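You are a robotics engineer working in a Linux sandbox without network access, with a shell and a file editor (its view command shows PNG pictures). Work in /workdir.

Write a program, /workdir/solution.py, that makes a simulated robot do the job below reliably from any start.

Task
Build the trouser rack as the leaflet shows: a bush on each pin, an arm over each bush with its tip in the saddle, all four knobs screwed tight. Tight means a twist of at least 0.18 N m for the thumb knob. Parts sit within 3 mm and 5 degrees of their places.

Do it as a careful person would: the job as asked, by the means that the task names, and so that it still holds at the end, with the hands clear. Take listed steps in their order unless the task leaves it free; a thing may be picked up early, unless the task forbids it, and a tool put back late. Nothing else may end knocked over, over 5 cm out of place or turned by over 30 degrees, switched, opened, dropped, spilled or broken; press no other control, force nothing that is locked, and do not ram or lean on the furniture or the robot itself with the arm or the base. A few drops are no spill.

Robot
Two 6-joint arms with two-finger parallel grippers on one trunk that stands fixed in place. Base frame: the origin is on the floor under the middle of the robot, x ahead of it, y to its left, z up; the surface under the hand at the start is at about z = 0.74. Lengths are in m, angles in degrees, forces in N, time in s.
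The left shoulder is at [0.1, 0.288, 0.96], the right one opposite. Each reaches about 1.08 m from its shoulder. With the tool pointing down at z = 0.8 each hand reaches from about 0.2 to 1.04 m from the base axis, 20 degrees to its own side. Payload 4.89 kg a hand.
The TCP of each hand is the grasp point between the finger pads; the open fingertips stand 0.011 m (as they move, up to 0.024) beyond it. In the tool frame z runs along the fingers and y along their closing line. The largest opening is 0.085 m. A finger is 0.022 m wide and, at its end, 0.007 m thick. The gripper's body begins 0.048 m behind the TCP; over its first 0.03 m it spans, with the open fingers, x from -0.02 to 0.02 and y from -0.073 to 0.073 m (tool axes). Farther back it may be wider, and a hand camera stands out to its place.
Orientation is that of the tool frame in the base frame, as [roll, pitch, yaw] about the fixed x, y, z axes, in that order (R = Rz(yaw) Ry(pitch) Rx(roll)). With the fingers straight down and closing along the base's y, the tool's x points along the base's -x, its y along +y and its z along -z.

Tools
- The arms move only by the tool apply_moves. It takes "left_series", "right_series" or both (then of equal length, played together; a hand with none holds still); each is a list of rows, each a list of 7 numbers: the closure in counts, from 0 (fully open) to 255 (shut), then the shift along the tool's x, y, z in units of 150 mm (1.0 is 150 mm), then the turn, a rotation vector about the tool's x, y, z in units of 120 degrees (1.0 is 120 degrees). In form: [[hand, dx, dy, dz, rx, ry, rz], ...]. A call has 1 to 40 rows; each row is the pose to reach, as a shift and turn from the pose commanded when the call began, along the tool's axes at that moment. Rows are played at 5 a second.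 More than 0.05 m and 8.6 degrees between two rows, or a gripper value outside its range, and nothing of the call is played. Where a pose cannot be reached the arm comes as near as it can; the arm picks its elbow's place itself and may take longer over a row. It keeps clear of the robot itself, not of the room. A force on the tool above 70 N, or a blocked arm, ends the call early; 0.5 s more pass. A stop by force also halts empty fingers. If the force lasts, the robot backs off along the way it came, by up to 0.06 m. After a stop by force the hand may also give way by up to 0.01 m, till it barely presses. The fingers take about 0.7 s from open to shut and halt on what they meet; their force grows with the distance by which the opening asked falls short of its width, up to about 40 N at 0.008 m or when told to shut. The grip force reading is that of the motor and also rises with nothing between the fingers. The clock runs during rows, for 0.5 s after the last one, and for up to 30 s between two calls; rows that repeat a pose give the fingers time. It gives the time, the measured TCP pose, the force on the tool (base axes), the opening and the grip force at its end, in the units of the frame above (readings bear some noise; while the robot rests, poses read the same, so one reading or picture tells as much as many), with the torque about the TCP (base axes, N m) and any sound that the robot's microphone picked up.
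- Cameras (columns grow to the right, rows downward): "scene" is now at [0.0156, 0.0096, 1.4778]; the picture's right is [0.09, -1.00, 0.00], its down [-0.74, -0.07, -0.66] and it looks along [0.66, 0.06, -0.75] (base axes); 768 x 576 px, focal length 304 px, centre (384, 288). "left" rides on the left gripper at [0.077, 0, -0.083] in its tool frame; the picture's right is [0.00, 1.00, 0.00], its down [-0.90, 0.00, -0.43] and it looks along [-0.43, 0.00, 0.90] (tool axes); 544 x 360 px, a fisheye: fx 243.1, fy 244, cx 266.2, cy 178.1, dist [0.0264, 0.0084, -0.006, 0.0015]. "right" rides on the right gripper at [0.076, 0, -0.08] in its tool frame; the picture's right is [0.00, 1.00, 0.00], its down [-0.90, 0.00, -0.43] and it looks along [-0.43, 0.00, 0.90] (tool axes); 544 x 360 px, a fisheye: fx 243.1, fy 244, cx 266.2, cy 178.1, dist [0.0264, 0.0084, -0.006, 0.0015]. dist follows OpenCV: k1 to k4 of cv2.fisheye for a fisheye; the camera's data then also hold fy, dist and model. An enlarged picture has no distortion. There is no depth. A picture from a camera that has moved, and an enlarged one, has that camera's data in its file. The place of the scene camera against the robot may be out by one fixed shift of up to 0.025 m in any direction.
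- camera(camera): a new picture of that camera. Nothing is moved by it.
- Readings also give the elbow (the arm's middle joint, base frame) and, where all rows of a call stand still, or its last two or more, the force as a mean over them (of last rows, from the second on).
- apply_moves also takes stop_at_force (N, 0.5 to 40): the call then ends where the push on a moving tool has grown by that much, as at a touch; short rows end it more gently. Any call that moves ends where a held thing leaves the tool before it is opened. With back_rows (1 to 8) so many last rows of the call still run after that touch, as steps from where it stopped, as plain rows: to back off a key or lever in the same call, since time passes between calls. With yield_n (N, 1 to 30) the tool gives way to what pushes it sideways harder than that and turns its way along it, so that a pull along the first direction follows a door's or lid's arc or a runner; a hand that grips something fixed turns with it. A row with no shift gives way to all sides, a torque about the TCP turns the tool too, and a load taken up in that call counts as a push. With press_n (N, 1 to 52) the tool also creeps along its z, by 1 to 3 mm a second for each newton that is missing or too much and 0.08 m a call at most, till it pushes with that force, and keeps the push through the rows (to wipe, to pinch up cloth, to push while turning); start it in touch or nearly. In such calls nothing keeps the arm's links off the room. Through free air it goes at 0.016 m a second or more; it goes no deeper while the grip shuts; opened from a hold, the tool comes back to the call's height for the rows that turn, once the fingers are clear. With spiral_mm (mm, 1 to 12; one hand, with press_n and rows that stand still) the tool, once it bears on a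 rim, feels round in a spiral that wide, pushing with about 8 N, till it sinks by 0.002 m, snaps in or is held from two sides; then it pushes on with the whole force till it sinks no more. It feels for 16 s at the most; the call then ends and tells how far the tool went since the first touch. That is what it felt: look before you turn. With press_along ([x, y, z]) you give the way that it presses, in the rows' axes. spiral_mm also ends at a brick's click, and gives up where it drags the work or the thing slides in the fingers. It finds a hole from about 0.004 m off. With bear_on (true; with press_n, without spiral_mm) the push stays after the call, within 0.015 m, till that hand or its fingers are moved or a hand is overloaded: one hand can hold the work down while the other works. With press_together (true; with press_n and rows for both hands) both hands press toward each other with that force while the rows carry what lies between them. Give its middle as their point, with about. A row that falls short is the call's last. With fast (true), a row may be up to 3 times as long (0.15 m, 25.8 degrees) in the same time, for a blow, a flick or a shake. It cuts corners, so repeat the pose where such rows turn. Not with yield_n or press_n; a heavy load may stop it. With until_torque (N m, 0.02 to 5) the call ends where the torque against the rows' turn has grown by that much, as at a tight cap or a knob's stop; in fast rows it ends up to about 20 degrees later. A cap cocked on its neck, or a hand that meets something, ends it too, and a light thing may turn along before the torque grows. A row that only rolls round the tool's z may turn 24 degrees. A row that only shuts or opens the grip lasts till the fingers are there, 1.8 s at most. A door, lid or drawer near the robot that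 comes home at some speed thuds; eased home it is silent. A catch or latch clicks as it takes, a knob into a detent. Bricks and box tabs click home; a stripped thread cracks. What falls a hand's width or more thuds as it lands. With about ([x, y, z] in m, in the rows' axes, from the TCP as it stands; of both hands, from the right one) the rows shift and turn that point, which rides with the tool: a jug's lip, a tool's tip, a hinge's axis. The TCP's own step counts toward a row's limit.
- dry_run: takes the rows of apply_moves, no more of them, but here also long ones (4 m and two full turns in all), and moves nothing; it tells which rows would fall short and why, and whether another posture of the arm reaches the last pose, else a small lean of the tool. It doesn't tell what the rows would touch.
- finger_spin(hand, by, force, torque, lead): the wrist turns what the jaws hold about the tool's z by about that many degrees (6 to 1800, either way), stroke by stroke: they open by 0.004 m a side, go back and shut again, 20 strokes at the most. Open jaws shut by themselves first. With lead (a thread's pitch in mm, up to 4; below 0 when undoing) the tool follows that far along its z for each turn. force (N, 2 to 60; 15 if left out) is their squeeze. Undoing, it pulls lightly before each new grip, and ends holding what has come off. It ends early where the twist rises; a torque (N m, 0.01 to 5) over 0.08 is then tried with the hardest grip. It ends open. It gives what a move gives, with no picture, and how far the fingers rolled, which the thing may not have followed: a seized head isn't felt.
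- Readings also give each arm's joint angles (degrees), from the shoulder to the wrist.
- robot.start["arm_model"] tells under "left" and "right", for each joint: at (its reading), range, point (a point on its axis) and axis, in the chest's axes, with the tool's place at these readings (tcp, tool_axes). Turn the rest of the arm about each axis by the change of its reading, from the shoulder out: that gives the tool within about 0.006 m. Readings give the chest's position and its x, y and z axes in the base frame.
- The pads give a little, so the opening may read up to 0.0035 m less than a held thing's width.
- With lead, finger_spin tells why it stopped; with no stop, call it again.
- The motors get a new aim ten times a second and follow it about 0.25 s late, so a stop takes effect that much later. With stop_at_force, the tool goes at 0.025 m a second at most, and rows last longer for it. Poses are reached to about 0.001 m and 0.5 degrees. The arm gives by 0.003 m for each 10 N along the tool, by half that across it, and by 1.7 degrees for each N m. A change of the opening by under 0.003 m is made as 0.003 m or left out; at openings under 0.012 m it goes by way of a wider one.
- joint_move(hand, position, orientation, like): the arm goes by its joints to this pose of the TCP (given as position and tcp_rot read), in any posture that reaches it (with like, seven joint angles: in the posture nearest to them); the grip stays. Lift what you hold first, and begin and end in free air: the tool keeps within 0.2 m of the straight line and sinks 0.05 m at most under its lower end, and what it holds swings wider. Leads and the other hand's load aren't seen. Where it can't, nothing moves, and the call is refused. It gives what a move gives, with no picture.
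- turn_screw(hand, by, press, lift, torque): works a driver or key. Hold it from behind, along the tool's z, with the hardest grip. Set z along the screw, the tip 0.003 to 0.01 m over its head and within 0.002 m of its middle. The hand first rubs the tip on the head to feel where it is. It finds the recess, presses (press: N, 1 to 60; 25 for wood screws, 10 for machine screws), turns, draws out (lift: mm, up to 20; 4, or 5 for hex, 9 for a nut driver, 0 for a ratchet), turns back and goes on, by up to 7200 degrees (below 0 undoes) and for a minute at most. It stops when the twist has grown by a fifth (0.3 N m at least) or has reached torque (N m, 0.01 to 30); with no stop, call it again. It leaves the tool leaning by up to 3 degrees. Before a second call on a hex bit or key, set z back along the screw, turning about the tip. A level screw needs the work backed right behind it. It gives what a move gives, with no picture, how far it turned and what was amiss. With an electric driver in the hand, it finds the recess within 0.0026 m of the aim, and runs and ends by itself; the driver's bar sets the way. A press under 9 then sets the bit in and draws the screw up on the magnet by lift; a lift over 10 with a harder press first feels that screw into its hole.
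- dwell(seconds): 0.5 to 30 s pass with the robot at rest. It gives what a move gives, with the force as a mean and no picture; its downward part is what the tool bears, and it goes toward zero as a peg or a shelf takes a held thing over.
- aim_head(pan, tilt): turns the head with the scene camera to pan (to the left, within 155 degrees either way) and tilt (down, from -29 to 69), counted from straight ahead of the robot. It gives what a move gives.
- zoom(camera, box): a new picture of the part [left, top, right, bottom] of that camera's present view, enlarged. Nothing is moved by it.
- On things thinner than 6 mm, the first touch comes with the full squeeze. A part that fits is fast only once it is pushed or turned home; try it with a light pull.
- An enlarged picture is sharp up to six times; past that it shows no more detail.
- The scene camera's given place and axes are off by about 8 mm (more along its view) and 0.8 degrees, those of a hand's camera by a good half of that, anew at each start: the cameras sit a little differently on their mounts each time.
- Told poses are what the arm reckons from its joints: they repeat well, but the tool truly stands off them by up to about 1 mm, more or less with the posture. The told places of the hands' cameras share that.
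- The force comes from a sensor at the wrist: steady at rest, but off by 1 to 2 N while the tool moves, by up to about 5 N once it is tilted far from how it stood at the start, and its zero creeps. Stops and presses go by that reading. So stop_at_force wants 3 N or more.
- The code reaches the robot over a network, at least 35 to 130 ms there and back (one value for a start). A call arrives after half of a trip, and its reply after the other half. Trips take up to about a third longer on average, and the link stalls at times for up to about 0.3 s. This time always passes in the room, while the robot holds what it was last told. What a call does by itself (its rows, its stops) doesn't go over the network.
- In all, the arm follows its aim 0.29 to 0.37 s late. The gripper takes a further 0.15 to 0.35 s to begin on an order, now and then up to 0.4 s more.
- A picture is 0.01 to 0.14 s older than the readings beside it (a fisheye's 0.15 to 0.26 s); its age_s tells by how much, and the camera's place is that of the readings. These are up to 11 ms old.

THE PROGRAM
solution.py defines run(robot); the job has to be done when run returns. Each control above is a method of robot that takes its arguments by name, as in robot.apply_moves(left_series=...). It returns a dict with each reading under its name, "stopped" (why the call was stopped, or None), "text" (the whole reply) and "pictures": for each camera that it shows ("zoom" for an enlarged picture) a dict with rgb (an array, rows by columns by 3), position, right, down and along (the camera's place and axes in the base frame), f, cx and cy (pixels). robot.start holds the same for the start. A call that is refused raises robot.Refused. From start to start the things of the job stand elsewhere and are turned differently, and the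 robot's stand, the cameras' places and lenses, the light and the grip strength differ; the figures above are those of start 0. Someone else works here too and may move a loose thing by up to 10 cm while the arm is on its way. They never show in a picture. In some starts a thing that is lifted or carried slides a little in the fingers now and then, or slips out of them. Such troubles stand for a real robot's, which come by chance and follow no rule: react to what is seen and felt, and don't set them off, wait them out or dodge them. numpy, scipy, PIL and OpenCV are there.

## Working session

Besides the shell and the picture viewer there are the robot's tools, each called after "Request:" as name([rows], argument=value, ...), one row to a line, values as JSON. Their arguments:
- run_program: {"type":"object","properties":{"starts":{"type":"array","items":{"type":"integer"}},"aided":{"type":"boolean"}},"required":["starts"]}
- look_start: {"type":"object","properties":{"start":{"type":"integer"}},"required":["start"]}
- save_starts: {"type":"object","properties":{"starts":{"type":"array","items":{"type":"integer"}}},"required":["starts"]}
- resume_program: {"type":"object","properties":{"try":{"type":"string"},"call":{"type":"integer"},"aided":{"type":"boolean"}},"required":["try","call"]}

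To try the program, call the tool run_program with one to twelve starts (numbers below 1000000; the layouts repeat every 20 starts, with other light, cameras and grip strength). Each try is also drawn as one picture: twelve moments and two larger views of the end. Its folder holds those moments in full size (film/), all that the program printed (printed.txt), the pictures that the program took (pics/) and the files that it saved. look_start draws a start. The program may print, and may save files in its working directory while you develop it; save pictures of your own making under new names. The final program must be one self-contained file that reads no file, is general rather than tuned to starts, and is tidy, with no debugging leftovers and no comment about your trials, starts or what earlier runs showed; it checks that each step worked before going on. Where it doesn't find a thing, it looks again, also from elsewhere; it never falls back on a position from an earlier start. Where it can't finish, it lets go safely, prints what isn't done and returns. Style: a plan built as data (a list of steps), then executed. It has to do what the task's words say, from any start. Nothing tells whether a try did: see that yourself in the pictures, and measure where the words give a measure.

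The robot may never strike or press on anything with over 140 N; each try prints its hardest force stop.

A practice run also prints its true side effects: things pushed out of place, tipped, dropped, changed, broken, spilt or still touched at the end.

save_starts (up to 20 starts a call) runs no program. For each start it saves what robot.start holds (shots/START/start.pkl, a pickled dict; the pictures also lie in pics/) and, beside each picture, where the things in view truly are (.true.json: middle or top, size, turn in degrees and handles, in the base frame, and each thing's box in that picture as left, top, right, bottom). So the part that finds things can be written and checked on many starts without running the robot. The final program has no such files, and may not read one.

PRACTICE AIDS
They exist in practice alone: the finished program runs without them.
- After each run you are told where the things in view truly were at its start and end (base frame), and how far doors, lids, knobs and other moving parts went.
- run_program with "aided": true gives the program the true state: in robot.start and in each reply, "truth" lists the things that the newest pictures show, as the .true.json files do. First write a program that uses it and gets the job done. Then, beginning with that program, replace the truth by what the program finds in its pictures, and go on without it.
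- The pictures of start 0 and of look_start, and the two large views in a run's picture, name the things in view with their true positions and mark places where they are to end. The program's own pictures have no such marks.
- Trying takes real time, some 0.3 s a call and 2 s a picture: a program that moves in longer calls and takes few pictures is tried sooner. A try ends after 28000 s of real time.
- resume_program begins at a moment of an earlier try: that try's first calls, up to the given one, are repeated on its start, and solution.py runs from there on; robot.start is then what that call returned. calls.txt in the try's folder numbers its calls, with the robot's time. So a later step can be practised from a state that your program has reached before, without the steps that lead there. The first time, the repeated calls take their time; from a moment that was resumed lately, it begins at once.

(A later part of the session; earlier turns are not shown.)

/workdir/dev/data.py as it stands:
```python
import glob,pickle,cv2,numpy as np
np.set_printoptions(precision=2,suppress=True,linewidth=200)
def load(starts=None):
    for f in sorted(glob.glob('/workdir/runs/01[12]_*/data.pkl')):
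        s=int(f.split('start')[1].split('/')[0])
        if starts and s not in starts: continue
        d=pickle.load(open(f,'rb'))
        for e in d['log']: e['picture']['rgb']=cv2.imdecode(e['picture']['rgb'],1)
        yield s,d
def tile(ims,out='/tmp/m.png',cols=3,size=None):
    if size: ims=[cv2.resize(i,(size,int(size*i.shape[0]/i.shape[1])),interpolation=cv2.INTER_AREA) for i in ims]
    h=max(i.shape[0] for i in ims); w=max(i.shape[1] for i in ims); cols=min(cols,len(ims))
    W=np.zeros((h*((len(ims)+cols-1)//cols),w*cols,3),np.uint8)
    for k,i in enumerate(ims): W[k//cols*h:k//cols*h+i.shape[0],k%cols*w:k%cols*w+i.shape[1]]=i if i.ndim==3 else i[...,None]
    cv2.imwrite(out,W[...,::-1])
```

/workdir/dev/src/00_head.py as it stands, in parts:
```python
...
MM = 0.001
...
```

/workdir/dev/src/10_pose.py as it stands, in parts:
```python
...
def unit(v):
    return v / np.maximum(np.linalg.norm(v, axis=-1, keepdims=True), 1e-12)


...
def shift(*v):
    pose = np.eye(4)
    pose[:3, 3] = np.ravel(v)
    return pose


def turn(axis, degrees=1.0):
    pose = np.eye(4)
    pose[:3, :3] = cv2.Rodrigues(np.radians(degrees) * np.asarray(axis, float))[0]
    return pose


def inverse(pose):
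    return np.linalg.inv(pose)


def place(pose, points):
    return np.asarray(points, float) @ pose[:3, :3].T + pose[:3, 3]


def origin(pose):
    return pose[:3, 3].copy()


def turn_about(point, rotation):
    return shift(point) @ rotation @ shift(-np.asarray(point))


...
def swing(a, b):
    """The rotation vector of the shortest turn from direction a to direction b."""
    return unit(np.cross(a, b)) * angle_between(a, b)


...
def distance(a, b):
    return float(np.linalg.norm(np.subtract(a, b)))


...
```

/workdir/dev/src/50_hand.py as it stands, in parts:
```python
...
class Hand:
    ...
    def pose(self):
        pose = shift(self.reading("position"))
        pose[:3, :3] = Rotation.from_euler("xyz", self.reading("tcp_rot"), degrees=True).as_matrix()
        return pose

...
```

View /tmp/m.png

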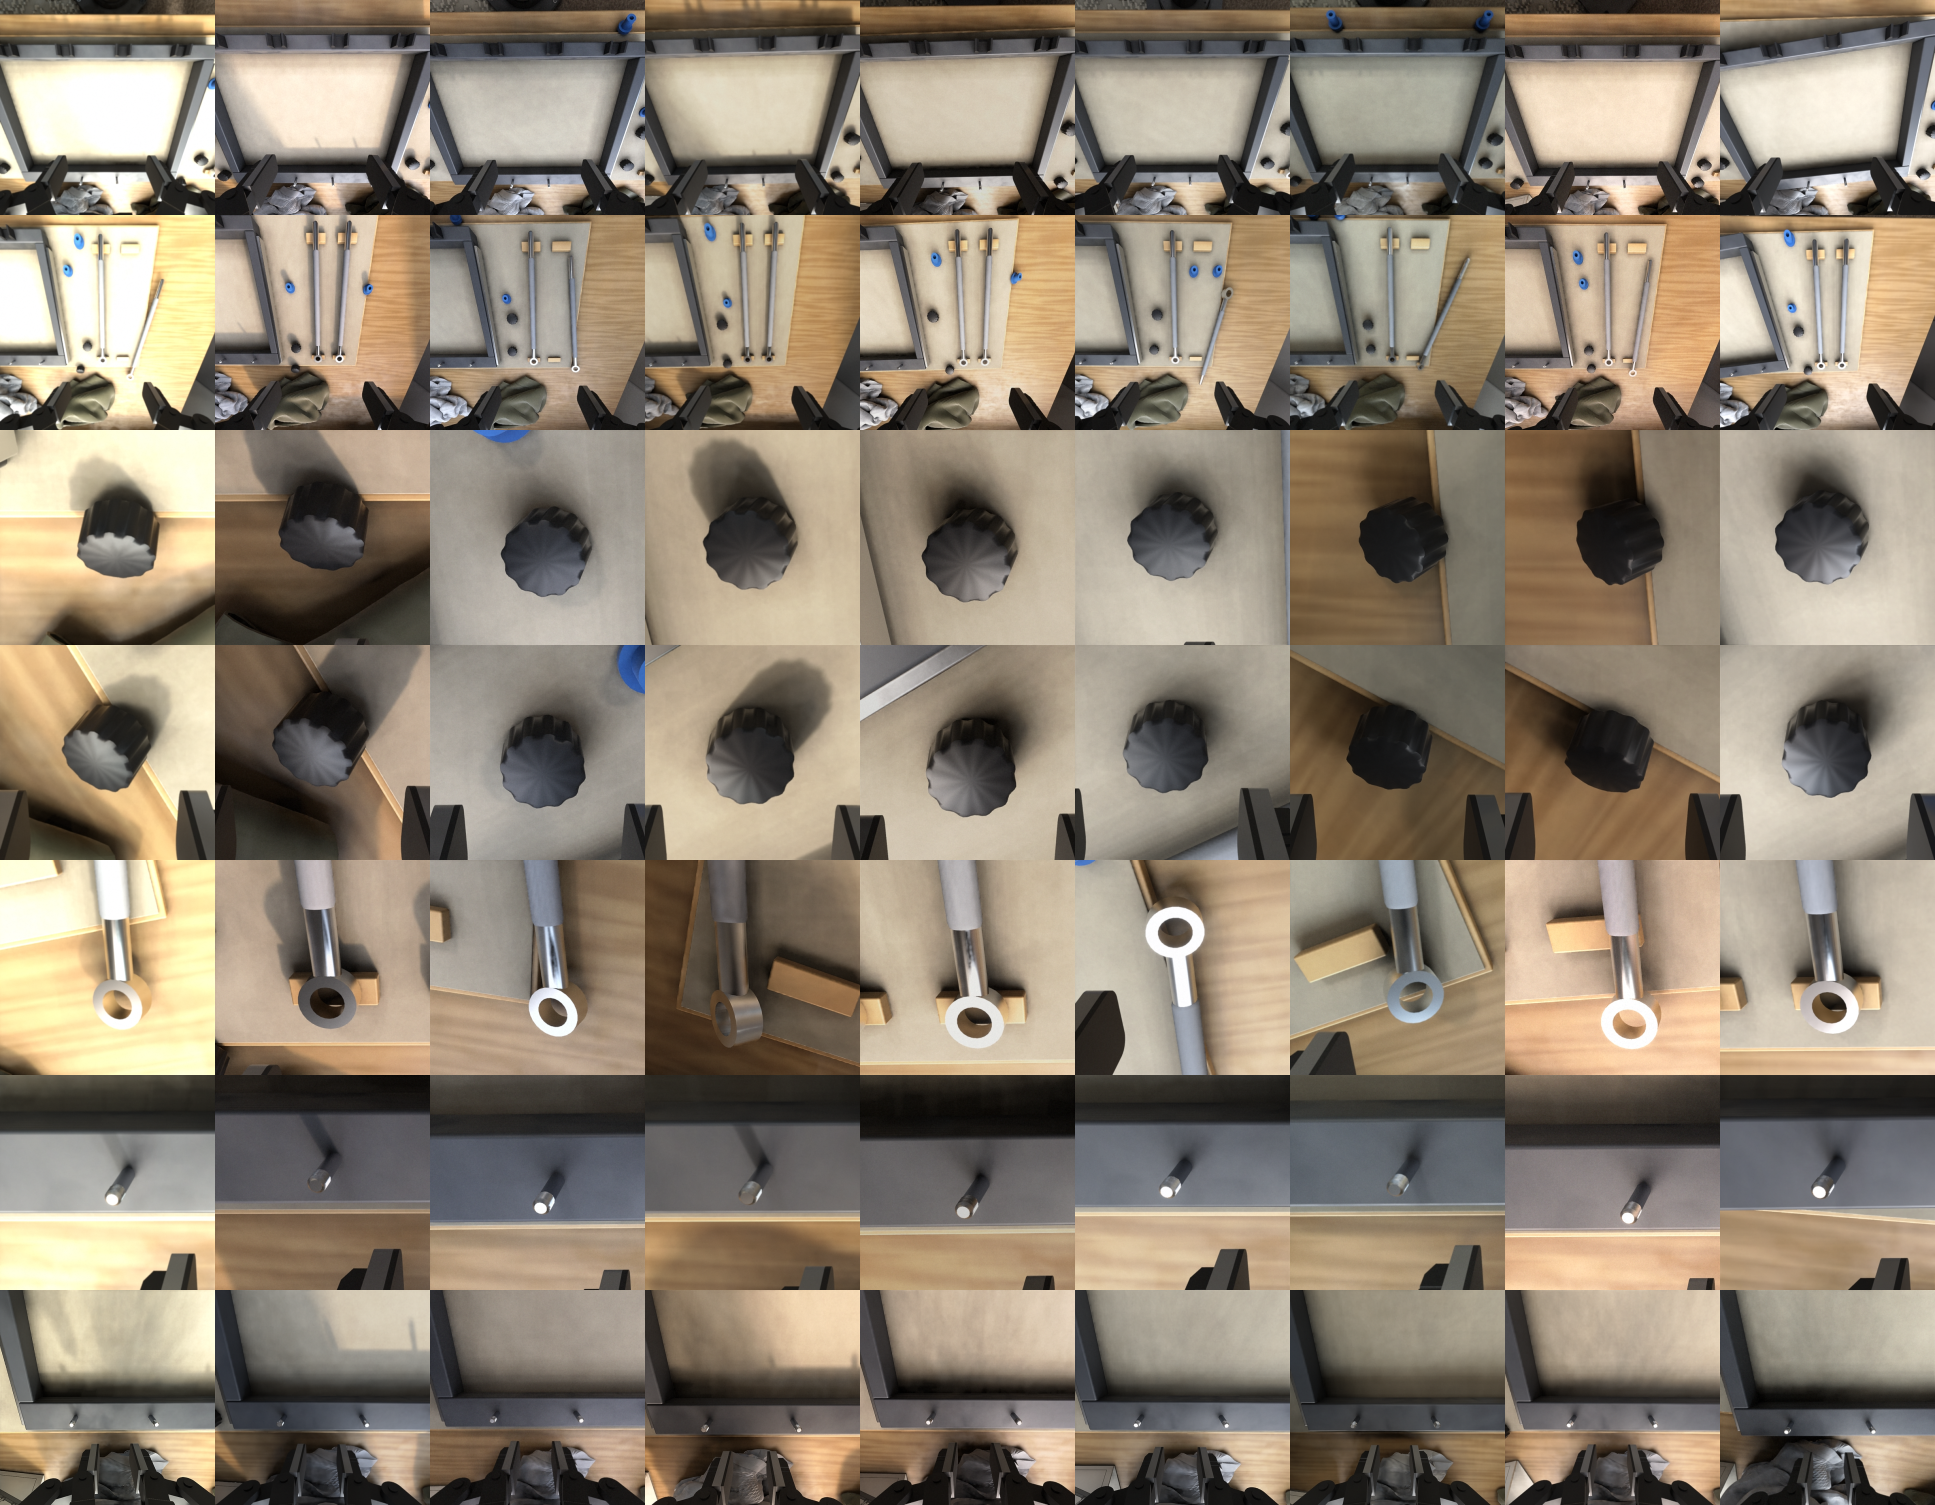

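```bash
cd /workdir
cat > dev/src/20_solids.py <<'EOF'
# --------------------------------------------------------------------------------------- solids

class Cylinder:
    """A cylinder between two points, given in mm. Only the named rims and sides show as edges."""

    def __init__(self, a, b, radius, rims=(0, 1), sides=True, solid=True, flutes=0):
        self.a, self.radius, self.solid = np.array(a) * MM, radius * MM, solid
        self.length, self.axis = distance(a, b) * MM, unit(np.subtract(b, a))
        self.crest = self.radius + (0.5 * MM if flutes else 0.0)
        u = unit(np.cross(Y, self.axis))
        v = np.cross(self.axis, u)

        def rim(t):
            r = self.radius + (self.crest - self.radius) * np.cos(flutes * t)
            return r * (np.cos(t) * u + np.sin(t) * v)

        t = np.linspace(0, 2 * np.pi, int(16 + 5 * radius), endpoint=False)[:, None]
        self.rims = [(self.a + k * self.length * self.axis + rim(t), unit(rim(t + 1e-3) - rim(t)))
                     for k in rims]
        n = int(min(self.length / MM, 8 + self.length / (3 * MM))) if sides else 0
        self.spine = self.a + (np.arange(n)[:, None] + 0.5) / max(n, 1) * self.length * self.axis

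    def edges(self, eye):
        out = eye - self.a - ((eye - self.a) @ self.axis) * self.axis
        c = min(self.radius / np.linalg.norm(out), 1.0)
        side = np.sqrt(1 - c * c) * np.cross(self.axis, unit(out))
        radius = (self.radius + 2 * self.crest) / 3
        along = np.tile(self.axis, (len(self.spine), 1))
        return self.rims + [(self.spine + radius * (c * unit(out) + s * side), along) for s in (-1, 1)]

    def blocks(self, eye, rays):
        skin = 0.1 * MM
        start, climb = (eye - self.a) @ self.axis, rays @ self.axis + 1e-12
        o, d = eye - self.a - start * self.axis, rays - climb[:, None] * self.axis
        a, b = (d * d).sum(1) + 1e-18, d @ o
        square = b * b - a * (o @ o - (2 * self.radius - self.crest - skin) ** 2)
        root = np.sqrt(np.maximum(square, 0))
        ends = (skin - start) / climb, (self.length - skin - start) / climb
        enter = np.maximum((-b - root) / a, np.minimum(*ends))
        leave = np.minimum((-b + root) / a, np.maximum(*ends))
        return (square > 0) & (enter < np.minimum(leave, 1)) & (leave > 0)

    def clearance(self, points):
        along = (points - self.a) @ self.axis
        out = np.linalg.norm(points - self.a - along[:, None] * self.axis, axis=1) - self.crest
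        return outside(np.c_[out, abs(along - self.length / 2) - self.length / 2])


class Box:
    """A box between two corners, given in mm. Only its edges along the named axes show."""

    def __init__(self, a, b, axes=(), spacing=2.0, solid=True):
        self.low, self.high, self.solid = np.minimum(a, b) * MM, np.maximum(a, b) * MM, solid
        self.lines = []
        for axis in axes:
            way = np.eye(3)[axis] * (self.high - self.low)
            n = int(way[axis] / (spacing * MM))
            corners = {c for c in itertools.product(*zip(self.low, self.high)) if c[axis] == self.low[axis]}
            self.lines += [(c + (np.arange(n)[:, None] + 0.5) / n * way, np.tile(unit(way), (n, 1)))
                           for c in sorted(corners)]

    def edges(self, eye):
        return self.lines

    def blocks(self, eye, rays):
        skin = 0.1 * MM
        a, b = (self.low + skin - eye) / (rays + 1e-12), (self.high - skin - eye) / (rays + 1e-12)
        enter, leave = np.minimum(a, b).max(1), np.maximum(a, b).min(1)
        return (enter < np.minimum(leave, 1)) & (leave > 0)

    def clearance(self, points):
        return outside(np.maximum(self.low - points, points - self.high))

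    def lattice(self):
        return np.array(list(itertools.product(*np.linspace(self.low, self.high, 4).T)))


def outside(excess):
    """Signed distance to a solid, from how far a point lies beyond each of its bounds."""
    return np.linalg.norm(np.maximum(excess, 0), axis=1) + np.minimum(excess.max(1), 0)


class Body:
    def __init__(self, name, middle, *solids):
        self.name, self.middle, self.solids = name, np.array(middle) * MM, solids


class Thing:
    """A body at a pose; match is the share of its edges that the pictures bear out."""

    def __init__(self, body, pose, match=0.0):
        self.body, self.pose, self.match = body, pose, match
        self.middle, self.axis = place(pose, body.middle), pose[:3, 2]

    def moved(self, motion):
        return Thing(self.body, motion @ self.pose, self.match)

    def edges(self, eye):
        eye = place(inverse(self.pose), eye)
        points, tangents = zip(*(line for solid in self.body.solids for line in solid.edges(eye)))
        return place(self.pose, np.vstack(points)), np.vstack(tangents) @ self.pose[:3, :3].T

    def hides(self, eye, points):
        back = inverse(self.pose)
        eye, rays = place(back, eye), (points - eye) @ back[:3, :3].T
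        return np.any([solid.blocks(eye, rays) for solid in self.body.solids if solid.solid], axis=0)

    def clearance(self, points):
        points = place(inverse(self.pose), np.atleast_2d(points))
        return np.min([solid.clearance(points) for solid in self.body.solids if solid.solid], axis=0)


# The frame's x runs from the saddles to the pins, and its origin lies on the work board.
PIN_X, PIN_YS = 132, (135, 45, -45, -135)
RAIL_TOP, FLANGE_TOP, ARM_AXIS, BUSH_TOP, PIN_TOP = 30, 34, 40, 46.6, 54
PIN = Body("pin", (0, 0, 50),
           Cylinder((0, 0, 33), (0, 0, PIN_TOP - 1), 3, rims=(1,)),
           Cylinder((0, 0, 50), (0, 0, PIN_TOP), 2, rims=(1,), sides=False))
FRAME = Body("frame", (0, 0, RAIL_TOP),
             Box((114.4, -199.6, 0.4), (149.6, 199.6, 29.6), (0, 1), 4),
             Box((-130.4, -199.6, 0.4), (-149.6, 199.6, 29.6), (0, 1), 4),
             *(Box((-131, 180.4 * s, 0.4), (115, 199.6 * s, 29.6), (0,), 4) for s in (-1, 1)),
             *(Box((-131, 199 * s, 4), (145, 206 * s, 24)) for s in (-1, 1)),
             *(Box((-147, y + 9.6 * s, 30), (-133, y + 12 * s, 46.7)) for y in PIN_YS for s in (-1, 1)),
             *(Cylinder((PIN_X, y, RAIL_TOP), (PIN_X, y, PIN_TOP - 1), 3, rims=(1,)) for y in PIN_YS))
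BUSH = Body("bush", (0, 0, 7),
            Cylinder((0, 0, 0), (0, 0, 4), 11),
            Cylinder((0, 0, 3), (0, 0, 16.6), 7, rims=(1,)),
            Cylinder((0, 0, 0), (0, 0, 16.6), 3.35, sides=False, solid=False))
KNOB = Body("knob", (0, 0, 8.5), Cylinder((0, 0, 0.2), (0, 0, 16.6), 13.4, flutes=12))
# An arm's origin is the middle of its eye, and its x runs from the tip to the eye.
ARM = Body("arm", (-135, 0, 0),
           Cylinder((0, 0, -6), (0, 0, 6), 12.5),
           Cylinder((0, 0, -6), (0, 0, 6), 7.4, sides=False, solid=False),
           Cylinder((-40, 0, 0), (-11, 0, 0), 6, rims=()),
           Cylinder((-242, 0, 0), (-40.3, 0, 0), 7),
           Cylinder((-282, 0, 0), (-242, 0, 0), 6, rims=(0,)))


def fingertip(gap):
    """How far the fingertips stand beyond the TCP at this opening."""
    return np.interp(gap, [0.0, 0.014, 0.028, 0.04, 0.052, 0.07, 0.085],
                     [23.6, 23.6, 23.0, 21.7, 19.8, 15.6, 10.4]) * MM


def gripper(gap):
    """The fingers, their links and the palm in the tool's frame; only the pads show as edges."""
    y, z = gap / 2 / MM, fingertip(gap) / MM
    solids = [Box((-38, -40, -150), (38, 40, -64))]
    for s in (-1, 1):
        solids += [Box((-11, y * s, z - 37.5), (11, (y + 6.6) * s, z - 6), (2,), 1),
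                   Box((-8.8, y * s, z - 7), (8.8, (y + 6.6) * s, z)),
                   Box((8.8, y * s, z), (8.8, (y + 6.6) * s, z), (1,), 0.4, solid=False),
                   Box((-8, (y + 1) * s, z - 40), (8, (y + 13.5) * s, z - 9)),
                   Box((-14, (y + 2) * s, z - 50), (14, (y + 15) * s, z - 35)),
                   Box((-14, (y + 10) * s, z - 62), (14, (y + 31) * s, z - 42)),
                   Box((-20, (y / 2 + 4.5) * s, -70), (20, (y + 14) * s, z - 50)),
                   Box((-14, 25 * s, -95), (14, 73 * s, z - 62))]
    return Body("gripper", (0, 0, z), *solids)


EOF
cat > dev/src/30_vision.py <<'EOF'
# ------------------------------------------------------------------------- fitting to pictures

def told_pose(picture):
    pose = shift(picture["position"])
    axes = np.column_stack([picture[name] for name in ("right", "down", "along")])
    pose[:3, :3] = Rotation.from_matrix(axes).as_matrix()
    return pose


def sample(image, pixels):
    pixels = pixels.astype(np.float32)
    return cv2.remap(image, pixels[..., 0], pixels[..., 1], cv2.INTER_LINEAR)


class Shot:
    """A picture with its camera's pose and, for a hand camera, the tool's pose and opening."""

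    def __init__(self, picture, camera, tool=None, gap=None):
        self.picture, self.camera, self.tool, self.gap = picture, camera, tool, gap
        self.rgb = np.asarray(picture["rgb"], np.float32)
        self.size = np.array(self.rgb.shape[1::-1])
        self.screens = [] if tool is None else [Thing(gripper(gap), tool)]
        self.fields = {}

    @property
    def eye(self):
        return origin(self.camera)

    def project(self, points):
        v, lens = (points - self.eye) @ self.camera[:3, :3], self.picture
        if "dist" in lens:
            out = np.hypot(v[..., 0], v[..., 1]) + 1e-9
            angle = np.arctan2(out, v[..., 2])
            scale = angle * np.polyval(np.r_[lens["dist"][::-1], 1], angle ** 2) / out
        else:
            scale = 1 / np.maximum(v[..., 2], 1e-4)
        return v[..., :2] * (scale * lens["f"])[..., None] + [lens["cx"] - 0.5, lens["cy"] - 0.5]

    def box_round(self, point, radius):
        half = min(self.picture["f"] * radius / distance(point, self.eye), self.size.min() / 2)
        middle = np.clip(self.project(np.array([point]))[0], half, self.size - half)
        return np.r_[middle - half, middle + half]

    def shows(self, points, screens=()):
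        pixels = self.project(points)
        shown = ((pixels > 3) & (pixels < self.size - 4)).all(1)
        for thing in [*screens, *self.screens]:
            shown[shown] = ~thing.hides(self.eye, points[shown])
        return shown

    def field(self, point, grain):
        """The edges, as doubled-angle vectors, of the picture shrunk to this grain at the point."""
        own = max((point - self.eye) @ self.camera[:3, 2], 0.05) / self.picture["f"]
        level = max(0, round(2 * np.log2(grain / own)))
        if level not in self.fields:
            width = round(self.size[0] * 2 ** (-level / 2))
            scale = width / self.size[0]
            rgb = cv2.resize(self.rgb, None, fx=scale, fy=scale, interpolation=cv2.INTER_AREA)
            light = cv2.GaussianBlur(rgb.mean(2), (0, 0), 4) + 10
            rgb = cv2.GaussianBlur(rgb, (0, 0), 0.7 if level else 0.9)
            gx, gy = cv2.Scharr(rgb, -1, 1, 0) / 32, cv2.Scharr(rgb, -1, 0, 1) / 32
            doubled = np.dstack([(gx * gx - gy * gy).sum(2), 2 * (gx * gy).sum(2)])
            self.fields[level] = doubled * (2.5 / light[..., None]), scale
        return self.fields[level]


class Outline:
    """The edges of a thing that one shot should show."""

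    def __init__(self, thing, shot, grain, screens):
        points, tangents = thing.edges(shot.eye)
        shown = shot.shows(points, [thing, *screens])
        self.shot, self.points = shot, points[shown]
        self.field, self.scale = shot.field(self.points.mean(0) if shown.any() else thing.middle, grain)
        along = unit(self.pixels(self.points + 1e-4 * tangents[shown]) - self.pixels(self.points))
        self.normals = along[:, ::-1] * [-1, 1]
        nx, ny = self.normals.T
        self.doubled = np.c_[nx * nx - ny * ny, 2 * nx * ny].astype(np.float32)

    def pixels(self, points):
        return (self.shot.project(points) + 0.5) * self.scale - 0.5

    def strength(self, pixels):
        """How strong an edge of each point's direction is at these pixels; 1 is a faint one."""
        a, b = np.moveaxis(sample(self.field, pixels), -1, 0)
        aligned = a * self.doubled[:, :1] + b * self.doubled[:, 1:]
        return np.sqrt(np.maximum(2 * aligned - np.hypot(a, b), 0))

    def nearest_edges(self):
        """The way along each normal to the likeliest edge, in pixels, and how sure that edge is."""
        steps = np.arange(-5.0, 5.1, 0.5)
        profile = self.strength(self.pixels(self.points)[:, None] + steps[:, None] * self.normals[:, None])
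        before, here, after = profile[:, :-4], profile[:, 2:-2], profile[:, 4:]
        peaks = (here >= profile[:, 1:-3]) & (here >= profile[:, 3:-1])
        best = np.argmax(peaks * here / (here + 3) * np.exp(-steps[2:-2] ** 2 / 18), axis=1)
        a, b, c, peak = (v[np.arange(len(best)), best] for v in (before, here, after, peaks))
        way = steps[2:-2][best] + np.clip((c - a) / np.maximum(2 * (2 * b - a - c), 1e-6), -0.6, 0.6)
        return way, peak * b * b / (b * b + 1)

    def slopes(self, thing):
        """Pixels along each normal per mm and per degree that the thing moves in its own axes."""
        here, axes = self.pixels(self.points), thing.pose[:3, :3]
        per_mm = np.column_stack([((self.pixels(self.points + 0.1 * MM * axis) - here) * self.normals).sum(1)
                                  for axis in axes.T]) * 10
        return np.c_[per_mm, np.radians(np.cross((self.points - thing.middle) @ axes / MM, per_mm))]


def outlines(thing, shots, grain, screens):
    found = (Outline(thing, shot, grain * MM, screens) for shot in shots)
    return [outline for outline in found if len(outline.points) > 5]


def nudged(thing, step):
    """The thing moved in its own axes by (x, y, z in mm, then a rotation vector in degrees)."""
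    return Thing(thing.body, thing.pose @ shift(step[:3] * MM) @ turn_about(thing.body.middle, turn(step[3:])))


def fit(thing, shots, slack, grains, screens=(), rounds=3):
    """Draws a thing onto the edges in the shots, at ever finer grain (mm a pixel).

    The slack tells how far it is likely to be off, in the form that nudged takes.
    """
    start, step, match = thing, np.zeros(6), 0.0
    stiffness = np.diag(1 / np.maximum(slack, 1e-4) ** 2)
    for grain in np.repeat(grains, rounds):
        seen = outlines(thing, shots, grain, screens)
        if not seen:
            return Thing(thing.body, thing.pose)
        way, sure = (np.concatenate(v) for v in zip(*(outline.nearest_edges() for outline in seen)))
        slopes = np.vstack([outline.slopes(thing) for outline in seen])
        change = np.zeros(6)
        for spread in (3.0, 2.0, 1.4, 1.0, 0.8):
            weighted = slopes.T * (sure / (1 + ((way - slopes @ change) / spread) ** 2) ** 2)
            change = np.linalg.solve(weighted @ slopes + stiffness, weighted @ way - stiffness @ step)
        match = float(np.mean(sure * np.exp(-(way - slopes @ change) ** 2 / 1.5)))
        step += change
        thing = nudged(start, step)
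    return Thing(thing.body, thing.pose, match)


def lattice(reach, step):
    """Offsets within this reach (x, y, z in mm), a step apart."""
    lines = [np.arange(-int(r / step), int(r / step) + 1) * step * MM for r in reach]
    return np.stack(np.meshgrid(*lines), -1).reshape(-1, 3)


def scan(thing, shots, offsets, grain, screens=()):
    """The thing shifted by that one of the offsets at which its edges are borne out best."""
    total, count = np.zeros(len(offsets)), 1
    for outline in outlines(thing, shots, grain, screens):
        strength = outline.strength(outline.pixels(outline.points[:, None] + offsets))
        total += (strength / (strength + 2)).sum(0)
        count += len(strength)
    best = np.argmax(total)
    return Thing(thing.body, shift(offsets[best]) @ thing.pose, total[best] / count)


def ranked(things):
    return sorted(things, key=lambda thing: -thing.match)


EOF
cat > dev/lib.py <<'EOF'
import os; os.environ['OMP_NUM_THREADS']=os.environ['OPENBLAS_NUM_THREADS']='1'
from data import *
import time
for _f in sorted(glob.glob('/workdir/dev/src/*.py')): exec(compile(open(_f).read(),_f,'exec'))
def draw(shot,things,screens=(),grain=0.2):
    im=shot.rgb.astype(np.uint8).copy()
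    for t in things:
        for o in outlines(t,[shot],grain,screens):
            w,s=o.nearest_edges()
            for p,a,b in zip(shot.project(o.points),w,s): cv2.circle(im,(int(p[0]*16),int(p[1]*16)),26,(0,255,0) if abs(a)<1 and b>.4 else (255,0,0),-1,cv2.LINE_AA,4)
    return im
def six(T): return np.r_[origin(T)*1000,Rotation.from_matrix(T[:3,:3]).as_rotvec(degrees=True)]
def mk(e,mount=None):
    if e['tool'] is None: return Shot(e['picture'],told_pose(e['picture']))
    return Shot(e['picture'],e['tool']@mount,e['tool'],e['gap'])
M0=shift(0.0768,0,-0.0833); M0[:3,:3]=Rotation.from_matrix(np.array([[0,1,0],[-0.9026,0,-0.4305],[-0.4305,0,0.9026]]).T).as_matrix()
def true_frame(d):
    fr=[t for t in d['things'] if t['name']=='rack frame'][0]; return shift(*fr['centre'][:2],0.748)@turn(Z,fr['yaw']+90)
def dm(M): return np.r_[(origin(M)-origin(M0))*1000,six(M@inverse(M0))[3:]]
EOF
cat > dev/t_cal.py <<'EOF'
from lib import *
from scipy.optimize import least_squares
ims=[]; out={}
for s,d in load():
  for side in ('left','right'):
    g=lambda t:[e for e in d['log'] if e['tag']==t and e['side']==side]
    t0=time.time(); M=M0.copy(); F=Thing(FRAME,true_frame(d))
    def fing(e,M,first):
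        sh=mk(e,M); G=sh.screens.pop()
        if first: G=scan(G,[sh],lattice((10,10,10),1.25),1.0)
        G=fit(G,[sh],(5,5,5,0,0,.5),(1,.5,.25,.12) if first else (.25,.12)); return inverse(G.pose)@e['tool']@M,G,sh
    for k in range(2):
        M,G,sh=fing(g('fing')[0],M,k==0)
        e=g('calhi')[0]; hi=mk(e,M); F=fit(F,[hi],(10,10,10,2,2,2),(3,1.5,.7) if k==0 else (1.4,.7))
        fix=turn_about(hi.eye,turn(swing(F.axis,Z))); M=inverse(e['tool'])@fix@hi.camera; F=F.moved(fix)
    M,G,sh=fing(g('fing')[0],M,0); M2,G2,sh2=fing(g('fing')[1],M,0)
    Fs=[fit(F,[mk(e,M)],(10,10,10,2,2,2),(2,1.4,.7)) for e in g('calhi')]
    inC=[inverse(e['tool']@M)@f.pose for e,f in zip(g('calhi'),Fs)]
    mm=lambda x:shift(x[0]*MM,x[1]*MM,0)@turn_about([0,0,.02],turn([x[2],x[3],0]))@M
    def res(x):
        a=np.array([six(inverse(F.pose)@e['tool']@mm(x)@c) for e,c in zip(g('calhi'),inC)]); return ((a-a.mean(0))*[1,1,1,3,3,3]).ravel()
    r=least_squares(res,np.zeros(4))
    print(s,side[0],dm(M),'%.2f %.2f %.2f'%(G.match,G2.match,F.match),'half-open',(place(M2@inverse(M),[0,0,.02])-[0,0,.02])*1000,'motion',r.x,'%.2f'%r.fun.std(),'z %.1f'%(Fs[0].pose[2,3]*1000),'%.1fs'%(time.time()-t0))
    out[s,side]=M
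    if s in(4,7) and side=='left': ims+=[draw(sh,[G]),draw(sh2,[G2]),draw(mk(e,M),[Fs[0]])]
pickle.dump(out,open('mounts.pkl','wb')); tile(ims)
EOF
cd dev; python3 t_cal.py
```

```text
4 l [ 2.5   0.5  -2.33 -0.1  -1.04 -0.22] 0.44 0.73 0.53 half-open [ 1.72  0.06 -2.55] motion [-0.11  1.16  0.31  1.24] 0.94 z 746.1 0.6s
4 r [-1.88 -5.7   1.06 -0.54 -0.25  0.2 ] 0.39 0.49 0.61 half-open [ 0.06 -0.36  0.71] motion [ 3.88 -0.96  0.3   0.33] 0.39 z 745.1 0.5s
1 l [-7.82  1.   10.67 -0.04 -1.07 -0.3 ] 0.37 0.46 0.56 half-open [-0.04 -0.    0.66] motion [-0.35 -0.77  0.05  1.39] 1.10 z 745.8 0.5s
1 r [-1.53  0.89  2.95  0.37 -0.57 -0.51] 0.46 0.91 0.62 half-open [ 2.17  0.07 -3.4 ] motion [ 1.87 -0.98 -0.16  0.44] 0.34 z 747.6 0.5s
13 l [ 0.62 -1.51  4.96 -0.18 -0.47  0.3 ] 0.45 0.89 0.59 half-open [ 2.42 -0.03 -3.51] motion [2.11 1.28 0.54 0.52] 0.39 z 746.6 0.5s
13 r [-6.58  1.64  4.98 -0.01 -0.29  0.04] 0.47 0.85 0.59 half-open [ 1.78  0.08 -2.86] motion [2.05 0.48 0.01 0.44] 0.31 z 746.2 0.5s
14 l [-3.14  0.46  8.06 -0.4  -1.29 -0.61] 0.21 0.39 0.56 half-open [-0.05 -0.01 -1.09] motion [ 0.44 -1.25 -0.12  1.37] 1.07 z 749.1 0.5s
14 r [-2.17  0.44 13.6  -0.28 -0.48 -0.54] 0.60 0.47 0.57 half-open [-2.34  0.07  3.22] motion [ 1.24 -0.47  0.12  0.64] 0.38 z 749.2 0.5s
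17 l [-1.95 -0.67  9.82  0.    0.17  0.55] 0.61 0.49 0.54 half-open [-1.55  0.11  2.04] motion [ 2.83  0.84 -0.09 -0.24] 0.48 z 749.2 0.5s
17 r [-4.86 -5.29  5.86  0.5  -0.6  -0.09] 0.62 0.51 0.56 half-open [-1.47  0.21  2.29] motion [ 1.96 -0.38 -0.21  0.62] 0.43 z 748.5 0.5s
5 l [-2.68  5.78  2.17 -0.39 -0.48 -0.05] 0.38 0.48 0.56 half-open [-0.3   0.03  0.67] motion [3.12 1.05 0.53 0.52] 0.39 z 744.9 0.5s
5 r [-2.57  1.56  7.73  0.19 -0.34 -0.35] 0.45 0.93 0.60 half-open [ 2.56  0.1  -3.74] motion [ 1.64 -1.01 -0.11  0.73] 0.42 z 746.7 0.5s
7 l [-4.28  1.05  2.28  0.01 -0.53  0.17] 0.47 0.87 0.58 half-open [ 2.02  0.06 -3.38] motion [1.87 0.68 0.03 0.37] 0.42 z 747.8 0.5s
7 r [ 1.46  2.92  0.22  0.23 -0.68 -0.14] 0.46 0.93 0.62 half-open [ 2.79  0.14 -4.24] motion [1.85 0.43 0.13 0.34] 0.33 z 747.4 0.5s
8 l [ 2.38 -3.39  4.74 -0.29 -0.22  0.16] 0.46 0.94 0.59 half-open [ 2.73 -0.11 -4.  ] motion [1.96 1.03 0.46 0.11] 0.33 z 747.7 0.5s
8 r [-0.56  0.26  1.52 -0.04 -0.52 -0.24] 0.46 0.93 0.59 half-open [ 2.46  0.05 -3.82] motion [1.71 0.63 0.08 0.43] 0.30 z 747.4 0.5s
9 l [-6.37  0.54 10.51 -0.62 -0.39 -0.12] 0.36 0.46 0.57 half-open [-0.09 -0.05  0.74] motion [3.95 1.35 0.56 0.68] 0.33 z 745.0 0.5s
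9 r [ 4.74 -0.56  4.93  0.34 -0.37 -0.22] 0.43 0.82 0.57 half-open [ 1.61  0.01 -2.24] motion [ 2.09 -2.04 -0.43  0.37] 0.44 z 747.1 0.5s
```

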